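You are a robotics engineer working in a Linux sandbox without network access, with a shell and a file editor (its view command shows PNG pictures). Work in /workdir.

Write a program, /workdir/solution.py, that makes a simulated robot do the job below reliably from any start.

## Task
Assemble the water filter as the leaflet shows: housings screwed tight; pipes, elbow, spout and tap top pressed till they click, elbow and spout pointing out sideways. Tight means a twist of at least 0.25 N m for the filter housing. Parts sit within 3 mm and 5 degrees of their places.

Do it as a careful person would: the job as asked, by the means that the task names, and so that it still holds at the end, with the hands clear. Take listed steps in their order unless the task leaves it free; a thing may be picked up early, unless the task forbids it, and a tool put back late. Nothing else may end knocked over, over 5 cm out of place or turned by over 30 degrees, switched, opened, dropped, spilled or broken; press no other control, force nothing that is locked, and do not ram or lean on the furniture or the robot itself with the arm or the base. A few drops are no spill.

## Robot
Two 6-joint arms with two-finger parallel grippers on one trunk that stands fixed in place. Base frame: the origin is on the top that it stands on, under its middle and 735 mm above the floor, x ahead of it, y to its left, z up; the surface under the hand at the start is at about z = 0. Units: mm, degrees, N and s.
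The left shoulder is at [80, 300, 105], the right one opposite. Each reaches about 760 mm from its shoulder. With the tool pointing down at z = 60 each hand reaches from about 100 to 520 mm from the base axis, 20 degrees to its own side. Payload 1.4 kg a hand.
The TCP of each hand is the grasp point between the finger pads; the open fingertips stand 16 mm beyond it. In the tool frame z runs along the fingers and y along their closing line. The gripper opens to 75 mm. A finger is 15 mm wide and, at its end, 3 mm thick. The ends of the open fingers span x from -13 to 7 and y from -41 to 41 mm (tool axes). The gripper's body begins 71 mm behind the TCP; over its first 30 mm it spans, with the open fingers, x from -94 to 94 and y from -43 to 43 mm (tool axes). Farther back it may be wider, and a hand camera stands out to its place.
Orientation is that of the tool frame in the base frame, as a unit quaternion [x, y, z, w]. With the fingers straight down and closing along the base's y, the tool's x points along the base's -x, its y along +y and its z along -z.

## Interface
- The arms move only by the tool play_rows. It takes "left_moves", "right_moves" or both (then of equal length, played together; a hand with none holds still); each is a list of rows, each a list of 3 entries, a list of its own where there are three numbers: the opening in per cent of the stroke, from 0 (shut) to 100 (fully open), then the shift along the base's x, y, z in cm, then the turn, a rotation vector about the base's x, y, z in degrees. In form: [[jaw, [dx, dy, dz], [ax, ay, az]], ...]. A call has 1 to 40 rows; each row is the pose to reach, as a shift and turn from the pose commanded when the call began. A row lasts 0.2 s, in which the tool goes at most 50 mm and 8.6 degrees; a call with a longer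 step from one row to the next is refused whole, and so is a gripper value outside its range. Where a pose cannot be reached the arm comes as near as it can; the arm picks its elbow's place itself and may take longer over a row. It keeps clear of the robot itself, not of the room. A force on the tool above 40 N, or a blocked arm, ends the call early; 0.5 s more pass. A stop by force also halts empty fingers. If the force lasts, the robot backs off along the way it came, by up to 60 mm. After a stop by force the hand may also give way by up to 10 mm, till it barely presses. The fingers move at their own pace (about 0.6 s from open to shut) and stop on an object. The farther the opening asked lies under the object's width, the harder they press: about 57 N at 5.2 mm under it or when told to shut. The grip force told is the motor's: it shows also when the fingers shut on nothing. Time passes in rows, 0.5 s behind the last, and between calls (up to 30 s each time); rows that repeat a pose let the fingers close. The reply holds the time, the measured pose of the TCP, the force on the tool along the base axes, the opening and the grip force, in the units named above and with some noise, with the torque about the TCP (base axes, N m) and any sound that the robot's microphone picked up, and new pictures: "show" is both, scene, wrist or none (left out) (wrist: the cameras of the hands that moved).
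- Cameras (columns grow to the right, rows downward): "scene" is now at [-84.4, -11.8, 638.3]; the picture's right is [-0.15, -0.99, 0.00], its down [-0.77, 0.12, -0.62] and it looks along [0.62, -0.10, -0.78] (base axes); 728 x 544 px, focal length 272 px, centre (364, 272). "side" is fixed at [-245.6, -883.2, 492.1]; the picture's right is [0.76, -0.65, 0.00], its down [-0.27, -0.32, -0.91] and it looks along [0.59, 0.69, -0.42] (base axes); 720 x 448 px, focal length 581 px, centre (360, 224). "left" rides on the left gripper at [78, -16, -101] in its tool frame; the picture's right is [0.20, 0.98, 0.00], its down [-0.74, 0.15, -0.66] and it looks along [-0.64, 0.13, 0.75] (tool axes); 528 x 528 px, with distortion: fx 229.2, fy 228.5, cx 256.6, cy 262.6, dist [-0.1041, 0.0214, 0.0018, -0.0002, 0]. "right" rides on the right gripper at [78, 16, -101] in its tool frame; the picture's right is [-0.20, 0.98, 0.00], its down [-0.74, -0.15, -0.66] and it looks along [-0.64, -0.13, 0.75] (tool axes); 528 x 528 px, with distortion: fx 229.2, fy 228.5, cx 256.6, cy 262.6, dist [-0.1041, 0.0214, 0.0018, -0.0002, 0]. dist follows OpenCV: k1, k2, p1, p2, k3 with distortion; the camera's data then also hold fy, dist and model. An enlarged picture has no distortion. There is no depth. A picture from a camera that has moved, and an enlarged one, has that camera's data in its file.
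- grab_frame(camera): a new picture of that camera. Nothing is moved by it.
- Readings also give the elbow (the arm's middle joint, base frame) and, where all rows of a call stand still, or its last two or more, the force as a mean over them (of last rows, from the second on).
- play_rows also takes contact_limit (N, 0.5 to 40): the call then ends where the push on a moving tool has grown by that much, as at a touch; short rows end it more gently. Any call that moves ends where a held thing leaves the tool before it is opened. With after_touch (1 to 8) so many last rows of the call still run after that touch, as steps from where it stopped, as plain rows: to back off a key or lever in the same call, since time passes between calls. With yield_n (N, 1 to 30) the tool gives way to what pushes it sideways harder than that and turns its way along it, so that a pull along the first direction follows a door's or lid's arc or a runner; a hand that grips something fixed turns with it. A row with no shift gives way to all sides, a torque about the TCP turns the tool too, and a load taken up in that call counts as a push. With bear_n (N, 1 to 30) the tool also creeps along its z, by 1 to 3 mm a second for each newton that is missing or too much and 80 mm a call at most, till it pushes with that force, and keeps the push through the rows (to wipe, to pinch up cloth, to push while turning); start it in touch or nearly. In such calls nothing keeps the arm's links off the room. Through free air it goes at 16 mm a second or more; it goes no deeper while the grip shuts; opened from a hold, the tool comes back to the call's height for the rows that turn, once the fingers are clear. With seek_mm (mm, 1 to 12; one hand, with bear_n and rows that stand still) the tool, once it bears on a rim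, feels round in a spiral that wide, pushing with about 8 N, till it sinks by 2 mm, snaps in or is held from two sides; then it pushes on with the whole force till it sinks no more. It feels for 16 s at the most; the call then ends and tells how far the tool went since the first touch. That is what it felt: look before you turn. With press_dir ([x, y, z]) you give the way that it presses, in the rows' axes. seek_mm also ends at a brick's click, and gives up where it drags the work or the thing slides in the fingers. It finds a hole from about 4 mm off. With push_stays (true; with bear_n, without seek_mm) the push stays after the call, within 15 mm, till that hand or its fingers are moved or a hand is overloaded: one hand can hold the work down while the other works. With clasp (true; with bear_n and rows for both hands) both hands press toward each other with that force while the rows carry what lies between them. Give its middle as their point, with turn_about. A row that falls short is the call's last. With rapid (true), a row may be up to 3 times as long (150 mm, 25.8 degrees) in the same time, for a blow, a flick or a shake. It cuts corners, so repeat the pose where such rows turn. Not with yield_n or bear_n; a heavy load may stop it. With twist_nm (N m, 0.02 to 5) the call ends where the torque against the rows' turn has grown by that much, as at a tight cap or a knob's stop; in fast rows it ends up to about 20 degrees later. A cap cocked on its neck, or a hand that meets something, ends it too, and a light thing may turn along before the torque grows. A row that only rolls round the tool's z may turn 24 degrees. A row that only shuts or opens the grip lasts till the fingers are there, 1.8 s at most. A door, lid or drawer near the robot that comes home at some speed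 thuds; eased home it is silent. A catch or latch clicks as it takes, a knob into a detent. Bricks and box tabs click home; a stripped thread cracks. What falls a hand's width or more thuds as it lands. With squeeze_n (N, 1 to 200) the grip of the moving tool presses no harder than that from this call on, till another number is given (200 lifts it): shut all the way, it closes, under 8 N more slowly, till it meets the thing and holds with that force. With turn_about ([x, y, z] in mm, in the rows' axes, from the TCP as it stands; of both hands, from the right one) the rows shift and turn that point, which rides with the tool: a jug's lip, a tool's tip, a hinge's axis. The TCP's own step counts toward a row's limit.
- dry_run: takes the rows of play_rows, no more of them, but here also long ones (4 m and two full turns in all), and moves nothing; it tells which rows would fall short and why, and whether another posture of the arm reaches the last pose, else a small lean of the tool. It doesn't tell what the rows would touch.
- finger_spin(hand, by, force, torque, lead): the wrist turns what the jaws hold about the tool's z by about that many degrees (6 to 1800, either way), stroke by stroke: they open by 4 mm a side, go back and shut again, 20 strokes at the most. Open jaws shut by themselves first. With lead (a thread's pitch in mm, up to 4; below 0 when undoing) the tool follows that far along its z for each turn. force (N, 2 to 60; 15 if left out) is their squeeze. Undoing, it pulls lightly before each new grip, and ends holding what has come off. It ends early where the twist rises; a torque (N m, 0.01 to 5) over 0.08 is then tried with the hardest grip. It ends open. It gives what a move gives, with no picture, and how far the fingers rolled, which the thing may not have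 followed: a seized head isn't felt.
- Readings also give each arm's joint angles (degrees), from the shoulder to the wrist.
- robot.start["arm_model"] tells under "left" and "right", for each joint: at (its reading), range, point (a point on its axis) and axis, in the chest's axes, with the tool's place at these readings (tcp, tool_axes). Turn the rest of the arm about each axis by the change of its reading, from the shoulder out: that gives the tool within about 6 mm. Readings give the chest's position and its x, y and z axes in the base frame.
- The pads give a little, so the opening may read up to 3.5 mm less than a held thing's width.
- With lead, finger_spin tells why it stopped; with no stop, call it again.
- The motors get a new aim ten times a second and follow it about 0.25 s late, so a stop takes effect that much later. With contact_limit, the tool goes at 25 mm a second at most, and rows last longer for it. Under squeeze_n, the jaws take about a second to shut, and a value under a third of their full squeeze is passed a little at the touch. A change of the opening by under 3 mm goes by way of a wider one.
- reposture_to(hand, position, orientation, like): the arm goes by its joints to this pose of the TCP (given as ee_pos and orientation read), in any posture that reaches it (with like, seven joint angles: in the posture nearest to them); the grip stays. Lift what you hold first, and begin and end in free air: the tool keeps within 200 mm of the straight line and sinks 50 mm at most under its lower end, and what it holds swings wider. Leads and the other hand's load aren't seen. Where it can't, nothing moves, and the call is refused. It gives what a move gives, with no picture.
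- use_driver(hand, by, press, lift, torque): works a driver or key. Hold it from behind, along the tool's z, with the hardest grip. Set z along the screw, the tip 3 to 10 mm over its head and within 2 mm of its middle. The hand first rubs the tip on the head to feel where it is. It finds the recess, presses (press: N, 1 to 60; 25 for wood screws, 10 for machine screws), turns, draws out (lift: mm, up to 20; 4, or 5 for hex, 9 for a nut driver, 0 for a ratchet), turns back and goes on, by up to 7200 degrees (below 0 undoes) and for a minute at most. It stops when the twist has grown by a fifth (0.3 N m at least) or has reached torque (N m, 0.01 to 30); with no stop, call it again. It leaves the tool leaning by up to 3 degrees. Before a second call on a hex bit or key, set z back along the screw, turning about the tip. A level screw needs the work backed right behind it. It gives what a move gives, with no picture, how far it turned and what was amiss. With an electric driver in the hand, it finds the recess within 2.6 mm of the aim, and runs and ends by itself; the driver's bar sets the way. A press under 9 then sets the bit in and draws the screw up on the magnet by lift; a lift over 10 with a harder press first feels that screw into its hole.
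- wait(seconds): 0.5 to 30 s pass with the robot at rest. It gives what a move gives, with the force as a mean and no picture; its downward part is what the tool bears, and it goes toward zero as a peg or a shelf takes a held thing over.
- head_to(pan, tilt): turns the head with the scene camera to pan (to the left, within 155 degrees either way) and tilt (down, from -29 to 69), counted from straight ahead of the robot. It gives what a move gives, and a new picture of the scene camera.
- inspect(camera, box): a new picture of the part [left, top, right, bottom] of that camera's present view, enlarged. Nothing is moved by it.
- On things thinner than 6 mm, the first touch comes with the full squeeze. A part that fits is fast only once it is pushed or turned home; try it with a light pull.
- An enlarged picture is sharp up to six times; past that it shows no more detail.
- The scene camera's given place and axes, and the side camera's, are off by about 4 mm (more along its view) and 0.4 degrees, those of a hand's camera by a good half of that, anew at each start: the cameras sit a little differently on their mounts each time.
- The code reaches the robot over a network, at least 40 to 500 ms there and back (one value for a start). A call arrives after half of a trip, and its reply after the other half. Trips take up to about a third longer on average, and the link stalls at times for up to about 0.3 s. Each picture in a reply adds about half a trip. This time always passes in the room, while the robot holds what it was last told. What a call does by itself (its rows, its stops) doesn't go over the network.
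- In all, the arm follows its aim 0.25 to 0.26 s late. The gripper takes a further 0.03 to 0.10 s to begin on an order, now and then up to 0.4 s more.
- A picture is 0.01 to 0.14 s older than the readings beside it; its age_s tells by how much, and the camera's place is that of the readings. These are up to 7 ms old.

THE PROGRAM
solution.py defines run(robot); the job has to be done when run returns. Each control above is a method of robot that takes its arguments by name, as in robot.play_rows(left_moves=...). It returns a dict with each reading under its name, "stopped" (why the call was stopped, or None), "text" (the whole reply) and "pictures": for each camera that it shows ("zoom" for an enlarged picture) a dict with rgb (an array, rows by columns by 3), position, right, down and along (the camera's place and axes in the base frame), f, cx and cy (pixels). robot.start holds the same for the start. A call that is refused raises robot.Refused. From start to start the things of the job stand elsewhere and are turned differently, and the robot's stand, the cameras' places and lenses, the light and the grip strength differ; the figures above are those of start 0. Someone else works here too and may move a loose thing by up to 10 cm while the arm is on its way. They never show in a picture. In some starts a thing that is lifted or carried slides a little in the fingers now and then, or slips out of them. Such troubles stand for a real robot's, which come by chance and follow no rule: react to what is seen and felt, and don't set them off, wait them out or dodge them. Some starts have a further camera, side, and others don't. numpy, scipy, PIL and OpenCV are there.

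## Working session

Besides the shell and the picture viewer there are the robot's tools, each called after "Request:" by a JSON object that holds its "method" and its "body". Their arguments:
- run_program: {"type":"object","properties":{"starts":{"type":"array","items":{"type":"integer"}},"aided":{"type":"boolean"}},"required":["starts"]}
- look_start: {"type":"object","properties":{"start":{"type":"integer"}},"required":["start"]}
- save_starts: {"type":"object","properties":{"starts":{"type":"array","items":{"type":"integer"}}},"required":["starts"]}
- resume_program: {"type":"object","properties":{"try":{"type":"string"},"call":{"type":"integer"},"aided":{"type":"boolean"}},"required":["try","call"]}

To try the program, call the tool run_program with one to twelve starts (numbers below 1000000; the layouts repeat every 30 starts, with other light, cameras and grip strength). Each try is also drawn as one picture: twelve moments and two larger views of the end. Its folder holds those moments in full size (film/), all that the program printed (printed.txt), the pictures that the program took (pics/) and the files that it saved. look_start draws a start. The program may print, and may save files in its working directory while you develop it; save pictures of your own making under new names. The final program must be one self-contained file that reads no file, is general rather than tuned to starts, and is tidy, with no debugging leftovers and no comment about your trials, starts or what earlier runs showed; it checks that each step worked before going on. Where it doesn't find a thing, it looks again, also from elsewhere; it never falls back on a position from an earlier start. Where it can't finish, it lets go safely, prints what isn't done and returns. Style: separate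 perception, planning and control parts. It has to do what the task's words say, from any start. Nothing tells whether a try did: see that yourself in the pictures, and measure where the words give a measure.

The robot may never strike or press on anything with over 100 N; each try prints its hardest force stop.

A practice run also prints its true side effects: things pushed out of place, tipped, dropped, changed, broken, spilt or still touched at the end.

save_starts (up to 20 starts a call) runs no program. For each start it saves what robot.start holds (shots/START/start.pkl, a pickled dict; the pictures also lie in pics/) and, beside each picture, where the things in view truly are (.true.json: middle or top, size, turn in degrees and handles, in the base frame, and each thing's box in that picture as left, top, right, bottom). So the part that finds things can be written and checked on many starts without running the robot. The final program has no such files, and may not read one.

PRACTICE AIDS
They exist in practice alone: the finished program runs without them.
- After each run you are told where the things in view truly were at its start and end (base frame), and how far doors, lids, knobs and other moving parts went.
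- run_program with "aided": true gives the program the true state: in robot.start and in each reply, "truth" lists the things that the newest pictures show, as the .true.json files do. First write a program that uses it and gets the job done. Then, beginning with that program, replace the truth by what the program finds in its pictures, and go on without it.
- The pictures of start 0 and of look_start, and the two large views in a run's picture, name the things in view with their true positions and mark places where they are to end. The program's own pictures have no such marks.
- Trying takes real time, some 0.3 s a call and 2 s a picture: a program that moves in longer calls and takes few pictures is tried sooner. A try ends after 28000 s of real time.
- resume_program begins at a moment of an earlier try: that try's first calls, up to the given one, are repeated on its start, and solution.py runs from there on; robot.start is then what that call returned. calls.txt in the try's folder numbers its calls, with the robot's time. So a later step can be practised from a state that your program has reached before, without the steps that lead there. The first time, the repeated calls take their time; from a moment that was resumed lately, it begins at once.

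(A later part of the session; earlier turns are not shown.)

```bash
cd /workdir && cat src/s50_calibration.py && cat exp/sb.py exp/sv.py exp/t2.py exp/ck.py exp/nf.py exp/tb.py
```

```text
from s40_finding import *  #DEV

# ======================================================================================
# PERCEPTION, CALIBRATION: where the hands truly are, learnt from what their cameras see.
# ======================================================================================

# For each arm, means and standard deviations in degrees and millimetres, six of each:
# zero offsets, flex per N m, play, gear errors, local errors, the arm's footing, the camera's mount.
ARM_ERRORS = np.array([
    [(0, 0.55, 0.3, 0, 0, 0), (1.1,) * 6],
    [(0, 0.02, 0.14, 0.15, 0.14, 0), (0.001, 0.08, 0.1, 0.2, 0.2, 0.001)],
    [(-0.25, -0.04, 0, 0, 0, -0.14), (0.07,) * 6],
    [(0, 0, 0, 0, -0.3, 0), (0.3,) * 6],
    [(0,) * 6, (0.1, 0.1, 0.12, 0.15, 0.15, 0.15)],
    [(0, 0, 0, 0, -0.6, 0), (7, 7, 2.5, 0.6, 0.8, 0.3)],
    [(0,) * 6, (2, 2, 2, 0.25, 0.25, 0.25)]], float)
MIDDLE_POSTURE = np.array([0.0, 0.0, 1.6, 1.0, 0.0, 0.0])
USUAL_TORQUES = np.array([0.0, 4.7, 5.6, 0.0, 0.0, 0.0])
CAMERA_AT = {hand: np.array([78.2, side, -100.3]) for hand, side in CAMERA_SIDE.items()}


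def spread(shift_mm, turn_deg):
    """The covariance of a pose step."""
    return np.linalg.inv(information(shift_mm, turn_deg))


class Calibration:
    """A Kalman filter over the errors of both arms and the pose of the base.
    A posture is (joint readings, by how many degrees the motors' aims lead them)."""

    def __init__(self):
        count = ARM_ERRORS[:, 0].size
        self.slots = {hand: np.arange(count) + k * count for k, hand in enumerate(HANDS)}
        self.base_slots = np.arange(6) + 2 * count
        self.state = np.r_[np.tile(ARM_ERRORS[:, 0].ravel(), 2), np.zeros(6)]
        self.covariance = np.diag(np.r_[np.tile(ARM_ERRORS[:, 1].ravel(), 2), np.zeros(6)] ** 2)
        self.seen_from = {hand: np.zeros(6) for hand in HANDS}

    def errors(self, hand):
        return self.state[self.slots[hand]].reshape(-1, 6)

    def local_share(self, hand, q):
        """How much of the error last seen still holds in another posture."""
        return math.exp(-norm(q - self.seen_from[hand]) / 0.6)

    def joint_errors(self, hand, posture, errors):
        q, lead = posture
        causes = np.array([np.ones(6), gravity_torques(hand, q) - USUAL_TORQUES, np.clip(lead, -1.0, 1.0),
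                           np.sin(q - MIDDLE_POSTURE), np.full(6, self.local_share(hand, q))])
        return DEG * np.sum(errors[..., :5, :] * causes, -2)

    def footing(self, hand):
        return small_moves(self.errors(hand)[5], ARM_FOOT[hand])

    def mount(self, hand):
        """The frame that the camera is truly fixed in, relative to the tool."""
        return small_moves(self.errors(hand)[6], CAMERA_AT[hand])

    def tool(self, hand, posture):
        return self.footing(hand) @ forward(hand, posture[0] + self.joint_errors(hand, posture, self.errors(hand)))

    def joints_for(self, hand, T, lead=np.zeros(6)):
        """The readings at which the tool truly has a pose."""
        q = true = solve_joints(hand, inverse(self.footing(hand)) @ T)[0]
        for _ in range(3):
            q = true - self.joint_errors(hand, (q, lead), self.errors(hand))
        return q

    def kinematics(self, hand):
        return Kinematics(hand, self.footing(hand), DEG * self.errors(hand)[0])

    def place_view(self, view, hand, posture):
        view.T = self.tool(hand, posture) @ self.mount(hand) @ inverse(forward(hand, posture[0])) @ view.told

    def sensitivity(self, hand, posture, point):
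        """How a thing at a point seems to shift and turn for each of the filter's unknowns."""
        count, h = len(self.slots[hand]), 1e-3
        errors = self.errors(hand) + h * np.r_[np.zeros((1, count)), np.eye(count)].reshape(count + 1, -1, 6)
        frames = (small_moves(errors[:, 5], ARM_FOOT[hand]) @ forward(hand, posture[0] + self.joint_errors(hand, posture, errors))
                  @ small_moves(errors[:, 6], CAMERA_AT[hand]))
        moves = frames[0] @ inverse(frames[1:])
        slopes = np.zeros((6, len(self.state)))
        slopes[:, self.slots[hand]] = np.c_[apply(moves, point) - point, log_rotation(moves[:, :3, :3])].T / h
        return slopes

    def move_on(self, hand, q):
        """Lets the local errors fade on the way to a new posture."""
        share, slots = self.local_share(hand, q), self.slots[hand][24:30]
        self.state[slots] *= share
        self.covariance[slots] *= share
        self.covariance[:, slots] *= share
        self.covariance[slots, slots] += (1 - share ** 2) * ARM_ERRORS[4, 1] ** 2
        self.seen_from[hand] = q

    def loosen_base(self, shift_mm, turn_deg):
        self.covariance[np.ix_(self.base_slots, self.base_slots)] += spread(shift_mm, turn_deg)

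    def expect(self, hand, posture, point, own_spread=None):
        """Before a fit: the sensitivity, and how firmly the thing is expected where it is thought to be.
        Without a spread of its own, the thing is the base."""
        slopes = self.sensitivity(hand, posture, point)
        if own_spread is None:
            slopes[:, self.base_slots], own_spread = np.eye(6), 0.0
        return slopes, np.linalg.inv(slopes @ self.covariance @ slopes.T + own_spread + spread(0.15, 0.04))

    def learn(self, slopes, firmness, surprise, gained):
        """After a fit: takes in by how much it moved the thing. Returns the step of the base."""
        gain = self.covariance @ slopes.T @ firmness
        self.state += gain @ surprise
        self.covariance -= gain @ (np.linalg.inv(firmness) - np.linalg.inv(firmness + gained)) @ gain.T
        step = self.state[self.base_slots].copy()
        self.state[self.base_slots] = 0.0
        return step


class Kinematics:
    """One arm with its lasting errors, good for many poses at once."""

    def __init__(self, hand, footing, offsets):
        self.hand, self.footing, self.offsets = hand, footing, offsets

    def solve(self, T):
        return solve_joints(self.hand, inverse(self.footing) @ T, self.offsets)

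    def frames(self, q):
        return [self.footing @ frame for frame in link_frames(self.hand, q + self.offsets)]

    def tool(self, q):
        return self.footing @ forward(self.hand, q + self.offsets)
from tb import *
def tiles_from(run,first):
    P=[(f,j) for f,j in pics(run) if int(os.path.basename(f).split('_')[0])>=first][:8]
    return P
run=sys.argv[1]; job=at(run,int(sys.argv[2])); W=job.world; E=job.eyes
for a in job.arms.values(): a.q=PARKED
sc=sorted(glob.glob(f'/workdir/runs/{run}/pics/*_scene.json'),key=lambda f:int(os.path.basename(f).split('_')[0]))
print([os.path.basename(f)[:-11] for f in sc][:30])
f=sc[int(sys.argv[3])]; n=int(os.path.basename(f).split('_')[0])
head=E.scene_view(pic(f,json.load(open(f)))); tiles=[E.scene_view(pic(*p)) for p in tiles_from(run,n)]
for s in (1.5,3,5): print(s,quality([Outline(v,BASE,W.base,W.screens(base=False)) for v in tiles],s))
firm=information((15.0, 15.0, 2.0), (1.2, 1.2, 5.0))
T,_,q=fit_base(tiles,W,W.base,firm,(8,5,3,1.5,1.)); print('local',q,difference(T,W.base)*[1,1,1,57,57,57])
halves=[v.halved() for v in tiles]
for G in base_guesses(head,W):
    T2,_,q=fit_base(halves,W,G,firm,(8,5,3,1.5)); print('guess',difference(G,W.base)*[1,1,1,57,57,57],q,difference(T2,W.base)*[1,1,1,57,57,57])
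v=best_views(tiles,W.base[:3,3],100,2)
ims=[]
for k,w in enumerate(v):
    im=w.rgb.copy()
    for TT,c in ((W.base,(255,0,255)),(T,(0,255,0))):
        for p in Outline(w,BASE,TT,W.screens(base=False),4).pixels: cv2.circle(im,tuple(int(x) for x in p),1,c,-1)
    Image.fromarray(im).save(f'/workdir/v/a{k}.png')
from tb import *
import s40_finding
def survey(run):
    job=load(f'{run}/ck/%d.pkl'%min(int(f[:-4]) for f in os.listdir(f'/workdir/runs/{run}/ck'))); W=job.world; E=job.eyes
    for a in job.arms.values(): a.q=PARKED
    P=pics(run)[:8]
    return job,[E.scene_view(pic(*p)) for p in P]
def draw(v,shape,Ts,W,name,box=None):
    im=v.rgb.copy()
    for T,c in zip(Ts,[(0,255,0),(255,0,255),(255,255,0),(0,255,255)]):
        for p in Outline(v,shape,T,None,4).pixels: cv2.circle(im,tuple(int(x) for x in p),1,c,-1)
    if box is not None:
        c=v.project(box).astype(int); r=int(150/v.pixel_size(box)); im=im[max(c[1]-r,0):c[1]+r,max(c[0]-r,0):c[0]+r]
    Image.fromarray(im).save(name)
if __name__=='__main__':
    for s,pt in ((23,(562,-483,15)),(28,(255,-167,50))):
        job,V=survey(f'021_start{s}'); pt=np.array(pt,float)
        v=best_views(V,pt,60,1)[0]; draw(v,SPOUT.shape,[p.T for p in job.world.loose(SPOUT)],job.world,f'/workdir/v/s{s}.png',pt)
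        print(s,job.world.board[:3,3],job.world.base[:3,3],[p.middle for p in job.world.loose(SPOUT)])
import ctypes, fcntl, random, traceback
ctypes.CDLL('libc.so.6').mallopt(-3, 1 << 20)
_survey = Eyes.survey
def _locked(self, *a, **k):
    files = [open(f'/tmp/survey{i}.lock', 'w') for i in range(4)]
    for f in files:
        try: fcntl.flock(f, fcntl.LOCK_EX | fcntl.LOCK_NB); break
        except OSError: pass
    else: fcntl.flock(random.choice(files), fcntl.LOCK_EX)
    try: return _survey(self, *a, **k)
    finally: [f.close() for f in files]
Eyes.survey = _locked
def things(tap):
    t = tap.truth
    if t is None: return []
    if isinstance(t, dict): t = t.get('things', None) or sum([v['things'] if isinstance(v, dict) else v for v in t.values() if isinstance(v, (dict, list))], [])
    return [e for e in t if isinstance(e, dict) and 'centre' in e]
def verdict(job, tap):
    seen = {}
    for x in (-130, 0, 135):
        job.eyes.scene_zoom(apply(job.world.base, np.array(list(itertools.product((x - 45, x + 45), (-70, 60), (0, 110))))))
        seen.update({(e['name'], tuple(e['centre'])): e for e in things(tap)})
    base = [e for e in seen.values() if e['name'] == 'filter base']
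    if not base: return log('no truth', str(tap.truth)[:300])
    B = pose(position=base[0]['centre']) @ turn(2, base[0]['yaw'] * DEG)
    log('TRUTH base', base[0]['centre'], base[0]['yaw'], base[0]['tilt'], '|', ' | '.join(f"{e['name'].split()[-1][:5]} {apply(inverse(B), np.array(e['centre'])).round().astype(int).tolist()} y{wrap((e['yaw'] - base[0]['yaw']) * DEG) / DEG:.0f} t{e['tilt']}" for e in sorted(seen.values(), key=lambda e: e['name']) if e is not base[0]))
def run(robot):
    tap = Tap(robot); job = Job(tap); job.begin(52.0)
    steps(job, tap, ORDER)
def steps(job, tap, order):
    failed, t0 = [], tap.time
    for k in order:
        kind, place = STEPS[k]
        log("STEP", k, kind.name, now()); checkpoint(job, globals())
        tap.deadline = min(tap.time + (520 if kind in (HOUSING, ELBOW, SPOUT) or k == 0 else 300), t0 + 2500)
        try: done = job.fit(kind, place)
        except TimeoutError: done = False
        except Exception: done = False; log(traceback.format_exc())
        if not done:
            failed.append(k); log("FAILED", k); tap.deadline = tap.time + 90
            try: job.leave()
            except Exception: log(traceback.format_exc()); break
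            if len(failed) > 2 or tap.time > t0 + 2500: break
    tap.deadline = 1e9
    job.leave(); verdict(job, tap)
    log("END", now()); print('failed', failed, 'last', k)
ORDER=range(18)
import os,sys
os.environ['OMP_NUM_THREADS']=os.environ['OPENBLAS_NUM_THREADS']='1'
sys.path.insert(0,'/workdir/src'); os.chdir('/workdir/exp')
import numpy as np, pickle
np.set_printoptions(precision=1,suppress=True,linewidth=170)
import s90_job as J
from s90_job import *
import devlog
def load(path):
    g=vars(J); names=devlog._named(g)
    names.update({k:v for k,v in g.items() if isinstance(v,type)})
    class R: Refused=RuntimeError
    names['robot']=R(); names['none']={}
    class U(pickle.Unpickler):
        def persistent_load(s,k): return names[k]
        def find_class(s,m,n): return g[n] if n in g and isinstance(g[n],type) and 'numpy' not in m and 'scipy' not in m else super().find_class(m,n)
    job=U(open('/workdir/runs/'+path,'rb')).load(); W=job.world
    if not hasattr(W,'holders'):
        W.holders=W.board
        for p in W.parts: p.doubt=int(p.doubtful); p.misses=0
    return job
def route(R):
    leg=R.best()
    if leg is None: return 'NONE take=%s'%R.can_take()
    tables={(way,hand):np.array([stop[way][hand].by_grasp() for stop in R.stops]).reshape(-1,len(g)) for way in (0,1) for hand,g in R.grasps.items()}
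    legs,cost=R.cheapest(tables); out=[f'{cost:.1f}']
    for hand,grasp,take,leave,_,_ in legs:
        d=lambda o:(lambda k:f"tilt{angle_between(o.tool(k)[:3,2],-EZ)/DEG:.0f} c{o.cost[k]:.1f} at{o.part_pose(k)[:3,3].round()} up{o.part_pose(k)[2,:3].round(1)}{'S' if o.seated else ''}")(o.best_for(grasp))
        g=R.grasps[hand]
        out.append(f"  {hand} w{g.width[grasp]:.0f} gc{g.cost[grasp]:.1f} z{g.T[grasp][:3,2].round(1)}: {d(take[0]) if take[0] is not None else ''} > {d(leave[0])}")
    return '\n'.join(out)
from ck import *
def at(run,step):
    for l in open(f'/workdir/runs/{run}/log.txt'):
        if l.startswith(f'STEP {step} '): call=l.split('[call ')[1].split()[0]
    return load(f'{run}/ck/{call}.pkl')
def detail(P,q):
    tools=P.arm.tool(q); pts=apply(tools,P.points)
    solved,margin=P.arm.solve(tools)
    return f"all {P.around.all.gaps(pts,P.radii).min():.1f} arm {P.around.arm_gaps(q[None])[0]:.1f} body {P.around.body.gaps(pts[:len(HAND)],HAND[:,3]+SELF_MARGINS).min():.1f} margin {margin/DEG:.1f} dq {np.abs(solved-q).max():.3f} q {q/DEG}"
if __name__=='__main__':
    job=at('021_start20',12); W=job.world; kind,place=STEPS[12]
    part,goal,leg=job.choose(kind,W.base@place)
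    arm=job.arms[leg.hand]
    so=leg.source@leg.T@shift(z=-leg.back)
    q=arm.joints_for(so)
    print(leg.hand,leg.cost,[ (h,a.q/DEG) for h,a in job.arms.items()])
    job.arms[other(leg.hand)].q=PARKED
    P=job.hands.pathfinder(arm,float(opening_for(leg.width)))
    print('start',detail(P,arm.q)); print('goal',detail(P,q)); print(P.path(arm.q,q), arm.width)
    for r in [(0, 0), (-6, 0), (-14, 0), (-24, 0), (-16, 10), (-34, 14)]:
        print(r,[P.edge_cost(e,e+np.array([0,*r,0,0,0])*DEG,min(2,P.room(np.array([arm.q,q]))[0].min()-1)) for e in (arm.q,q)])
from nf import *
import json,glob,time
from PIL import Image
import s80_eyes
s80_eyes.show=lambda *a,**k:''
s80_eyes.log=lambda *a,**k:print('     ',*[round(x,2) if isinstance(x,float) else x for x in a])
def pics(run):
    fs=sorted(glob.glob(f'/workdir/runs/{run}/pics/*_zoom.json'),key=lambda f:int(os.path.basename(f).split('_')[0]))
    return [(f,json.load(open(f))) for f in fs]
def pic(f,j): return dict(j,rgb=np.array(Image.open(f[:-4]+'png').convert('RGB')))
if __name__=='__main__':
  for s in sys.argv[1:]:
    run=f'021_start{s}'
    for step,kind in ((15,ELBOW),(17,SPOUT)):
        try: job=at(run,step)
        except Exception: continue
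        W=job.world; E=job.eyes
        for a in job.arms.values(): a.q=PARKED
        part=[p for p in W.parts if p.kind is kind and p.place is not None]
        if not part: continue
        part=part[0]; mid=apply(part.T,0.8*kind.shape.middle); best=None
        for f,j in pics(run):
            if norm(np.array(j['position'])-E.head.told[:3,3])<15:
                w,h=Image.open(f[:-4]+'png').size
                d=np.array(j['along'])+np.array(j['right'])*(w/2-j['cx'])/j['f']+np.array(j['down'])*(h/2-j['cy'])/j['f']
                if norm(np.cross(unit(d),mid-j['position']))<22: best=(f,j)
        if best is None: print(s,kind.name,'no pic'); continue
        v=E.scene_view(pic(*best)); ok=E.align(v,True,part.T[:3,3],[kind.shape.opaque.moved(part.T).grown(2.0)]); t=time.time()
        a=E.turned_by(v,part); print(s,kind.name,os.path.basename(best[0]),ok,a and round(a/DEG,1),round(time.time()-t,1),'s')
```

```bash
cd /workdir && cat exp/ed.py && grep -n "^def \|^class \|    def " src/s30_vision.py src/s20_shapes.py src/s10_geometry.py src/s65_paths.py | cut -c1-190 && sed -n '/^def fit_pose/,/^def /p' src/s30_vision.py && sed -n '/^def information/,/^def /p' src/s30_vision.py src/s10_geometry.py && cat exp/cl.py | head -30; grep -il "spout" shots/6/*.true.json shots/6/pics/*.true.json 2>/dev/null
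```

```text
def sub(f,a,b,n=1):
    f='/workdir/src/'+f if not f.startswith('/') else f
    s=open(f).read(); assert s.count(a)>=1,(f,a); open(f,'w').write(s.replace(a,b) if n==0 else s.replace(a,b,n))
def cut(f,a,b,new):
    f='/workdir/src/'+f if not f.startswith('/') else f
    s=open(f).read(); i=s.index(a); j=s.index(b,i) if b else len(s); open(f,'w').write(s[:i]+new+s[j:])
src/s30_vision.py:10:def ramp(value, low, high):
src/s30_vision.py:14:class View:
src/s30_vision.py:17:    def __init__(self, picture, white=(1.0, 1.0, 1.0)):
src/s30_vision.py:31:    def eye(self):
src/s30_vision.py:34:    def halved(self):
src/s30_vision.py:43:    def project(self, points):
src/s30_vision.py:56:    def rays(self, pixels):
src/s30_vision.py:62:    def on_plane(self, pixels, height):
src/s30_vision.py:66:    def pixel_size(self, point):
src/s30_vision.py:70:    def table_scale(self):
src/s30_vision.py:74:    def inside(self, pixels, border=2):
src/s30_vision.py:77:    def hidden(self, points, screens=()):
src/s30_vision.py:84:    def covered(self, solids, grow=2):
src/s30_vision.py:92:    def made(self, key, make):
src/s30_vision.py:97:    def release(self, name):
src/s30_vision.py:100:    def colours(self):
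src/s30_vision.py:103:    def gradients(self):
src/s30_vision.py:104:        def make():
src/s30_vision.py:111:    def tint(self, tint):
src/s30_vision.py:114:    def edge_maps(self, spread):
src/s30_vision.py:116:        def crests():
src/s30_vision.py:127:        def make():
src/s30_vision.py:138:def saturate(strength):
src/s30_vision.py:144:def tint_likeness(colours, tint):
src/s30_vision.py:165:def sample(image, pixels):
src/s30_vision.py:170:class Outline:
src/s30_vision.py:173:    def __init__(self, view, shape, T, screens=(), spacing=5.0):
src/s30_vision.py:197:    def __len__(self):
src/s30_vision.py:200:    def edges(self, span):
src/s30_vision.py:225:    def support(self, slack=1.5):
src/s30_vision.py:232:    def lengths(self):
src/s30_vision.py:236:    def rate(self, support):
src/s30_vision.py:249:    def tally(self, slack=1.5):
src/s30_vision.py:255:    def search(self, shifts, maps):
src/s30_vision.py:268:def information(shift_mm, turn_deg, axes=np.eye(3)):
src/s30_vision.py:276:def depth_blur(view, point, share):
src/s30_vision.py:282:def fit_pose(T, outlines_at, expected, firmness, widths=(6.0, 3.0, 1.5, 1.0), blur=np.zeros((6, 6))):
src/s20_shapes.py:12:def circle(axes, count):
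src/s20_shapes.py:18:def rod(a, b, radius, tint, end_radius=None, bore=0.0, rims=(1, 1), bores=(1, 1), clear=False):
src/s20_shapes.py:26:class Rods:
src/s20_shapes.py:29:    def __init__(self, a, b, radius, bore):
src/s20_shapes.py:35:    def of(solids):
src/s20_shapes.py:38:    def moved(self, T):
src/s20_shapes.py:41:    def grown(self, margin):
src/s20_shapes.py:44:    def subset(self, keep):
src/s20_shapes.py:47:    def hide(self, points, eye):
src/s20_shapes.py:64:    def distance(self, points):
src/s20_shapes.py:75:    def hulls(self):
src/s20_shapes.py:80:    def bounds(self):
src/s20_shapes.py:85:class Block:
src/s20_shapes.py:88:    def __init__(self, corners, planes=None):
src/s20_shapes.py:96:    def box(low, high):
src/s20_shapes.py:99:    def moved(self, T):
src/s20_shapes.py:103:    def hide(self, points, eye):
src/s20_shapes.py:108:    def distance(self, points):
src/s20_shapes.py:111:    def hulls(self):
src/s20_shapes.py:114:    def bounds(self):
src/s20_shapes.py:118:class Obstacles:
src/s20_shapes.py:121:    def __init__(self, solids):
src/s20_shapes.py:125:    def gaps(self, points, radii=0.0, far=25.0):
src/s20_shapes.py:142:def thinned(points, spacing):
src/s20_shapes.py:151:class Shape:
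src/s20_shapes.py:154:    def __init__(self, solids, lines=(), blocks=()):
src/s20_shapes.py:169:    def samples(self, step):
src/s20_shapes.py:200:    def outline(self, eye, step):
src/s10_geometry.py:22:def unit(v):
src/s10_geometry.py:27:def norm(v):
src/s10_geometry.py:31:def pose(rotation=None, position=None):
src/s10_geometry.py:39:def shift(x=0.0, y=0.0, z=0.0):
src/s10_geometry.py:43:def turn(axis, angle):
src/s10_geometry.py:54:def inverse(T):
src/s10_geometry.py:59:def apply(T, points):
src/s10_geometry.py:67:def exp_rotation(vector):
src/s10_geometry.py:71:def log_rotation(R):
src/s10_geometry.py:75:def nudged(T, step):
src/s10_geometry.py:80:def small_moves(steps, about):
src/s10_geometry.py:86:def difference(A, B):
src/s10_geometry.py:91:def between(A, B, share):
src/s10_geometry.py:95:def lifted(T, vector):
src/s10_geometry.py:99:def angle_between(a, b):
src/s10_geometry.py:103:def wrap(angle):
src/s10_geometry.py:107:def frame_along(z, x_hint=EX):
src/s10_geometry.py:131:def other(hand):
src/s10_geometry.py:135:def link_frames(hand, q):
src/s10_geometry.py:144:def forward(hand, q):
src/s10_geometry.py:148:def solve_joints(hand, T, offsets=0.0):
src/s10_geometry.py:173:def joint_effects(hand, q, point):
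src/s10_geometry.py:180:def gravity_torques(hand, q):
src/s10_geometry.py:189:def pose_from_reading(reading, hand):
src/s65_paths.py:10:class Pathfinder:
src/s65_paths.py:13:    def __init__(self, around, opening, load, random):
src/s65_paths.py:18:    def room(self, q):
src/s65_paths.py:30:    def edge_cost(self, a, b, least):
src/s65_paths.py:44:    def escapes(self, q, least):
src/s65_paths.py:54:    def path(self, start, goal):
src/s65_paths.py:74:    def viewpoints(self, point, distances, screens, lowest=35.0):
src/s65_paths.py:90:def hidden_cost(kind, T, eye, screens):
src/s65_paths.py:98:class Survey:
src/s65_paths.py:102:    def __init__(self, world, head, thorough):
src/s65_paths.py:112:    def worth_while(self):
src/s65_paths.py:115:    def next_aim(self):
src/s65_paths.py:121:    def best_eyes(self, aim, eyes):
src/s65_paths.py:127:    def seen(self, view):
def fit_pose(T, outlines_at, expected, firmness, widths=(6.0, 3.0, 1.5, 1.0), blur=np.zeros((6, 6))):
    """Moves the pose T till the outlines that it gives lie on edges, held toward the expected pose.
    Returns the pose and the information that the pictures gave, which is limited by the covariance blur."""
    gained = np.zeros((6, 6))
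    for width in widths:
        terms = []
        for outline in outlines_at(T):
            if len(outline) > 3:
                slopes = np.c_[outline.pull, np.cross(outline.points - T[:3, 3], outline.pull)]
                terms.append((slopes, outline.weights) + outline.edges(int(2.5 * width) + 2))
        if not terms:
            break
        slopes, weights, offsets, trust = (np.concatenate(v) for v in zip(*terms))
        rows, columns = np.nonzero(trust > 0.02)
        offsets, trust = offsets[rows, columns], trust[rows, columns]
        step, away = np.zeros(6), difference(T, expected)
        for sigma in width * np.array([1.0, 1.0, 0.8, 0.8, 0.65, 0.65]):
            belief = trust * np.exp(-0.5 * ((offsets - (slopes @ step)[rows]) / sigma) ** 2)
            total = np.bincount(rows, belief, len(slopes))
            aim = np.bincount(rows, belief * offsets, len(slopes)) / (total + 1e-9)
            weighted = slopes.T * (weights * total / (total + 0.15) / (2.0 * sigma) ** 2)
            weighted = np.linalg.solve(np.eye(6) + weighted @ slopes @ blur, weighted)
            gained = weighted @ slopes
            step = np.linalg.solve(gained + firmness, weighted @ aim - firmness @ away)
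        T = nudged(T, step)
    return T, gained
def information(shift_mm, turn_deg, axes=np.eye(3)):
    """Inverse covariance of a pose step from standard deviations along and about the given axes."""
    out = np.zeros((6, 6))
    out[:3, :3] = axes @ np.diag(np.broadcast_to(shift_mm, 3).astype(float) ** -2) @ axes.T
    out[3:, 3:] = axes @ np.diag((np.broadcast_to(turn_deg, 3) * DEG) ** -2) @ axes.T
    return out


def depth_blur(view, point, share):
from sv import *
def hand_view(job,f,j):
    E=job.eyes; v=View(pic(f,j),E.white)
    best=None
    for h in HANDS:
        tool=v.told@inverse(E.lens_mounts[h]); q,m=solve_joints(h,tool)
        if best is None or norm(tool[:2,3]-ARM_FOOT[h][:2])<best[0]: best=(norm(tool[:2,3]-ARM_FOOT[h][:2]),h,q)
    a=job.arms[best[1]]; a.q=a.aim=best[2]; job.arms[other(a.hand)].q=PARKED
    E.place(v,a); return a,v
if __name__=='__main__':
    run='021_start20'; job=at(run,16); W=job.world; part=W.loose(SPOUT)[0]
    P=[(f,j) for f,j in pics(run) if 790<int(os.path.basename(f).split('_')[0])<837]
    for f,j in P:
        a,v=hand_view(job,f,j)
        if v.inside(v.project(part.middle[None]))[0] and norm(v.eye-part.middle)<260: break
    print(f); a.width=37
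    a,v=hand_view(job,f,j); job.eyes.wrist_view=lambda *x:v
    of=Resting.fit
    def fit(s,T,*a,**k):
        r=of(s,T,*a,**k); o=Outline(s.view,k.get('shape') or SPOUT.shape,r[0],s.screens)
        print('   ',apply(T,SPOUT_STEM.middle),T[2,:3].round(2),'->',apply(r[0],SPOUT_STEM.middle),r[0][2,:3].round(2),f'{r[1]:.2f} {r[2]:.0f} raw {quality([o])[0]:.2f} vis {o.share:.2f} sunk {s.ground.gaps(apply(r[0],SPOUT.hull)).min():.1f}'); return r
    Resting.fit=fit
    c,T=job.eyes.sight_part(a,part); print(c); draw(v,SPOUT.shape,[T,part.T],W,'/workdir/v/m.png')
```

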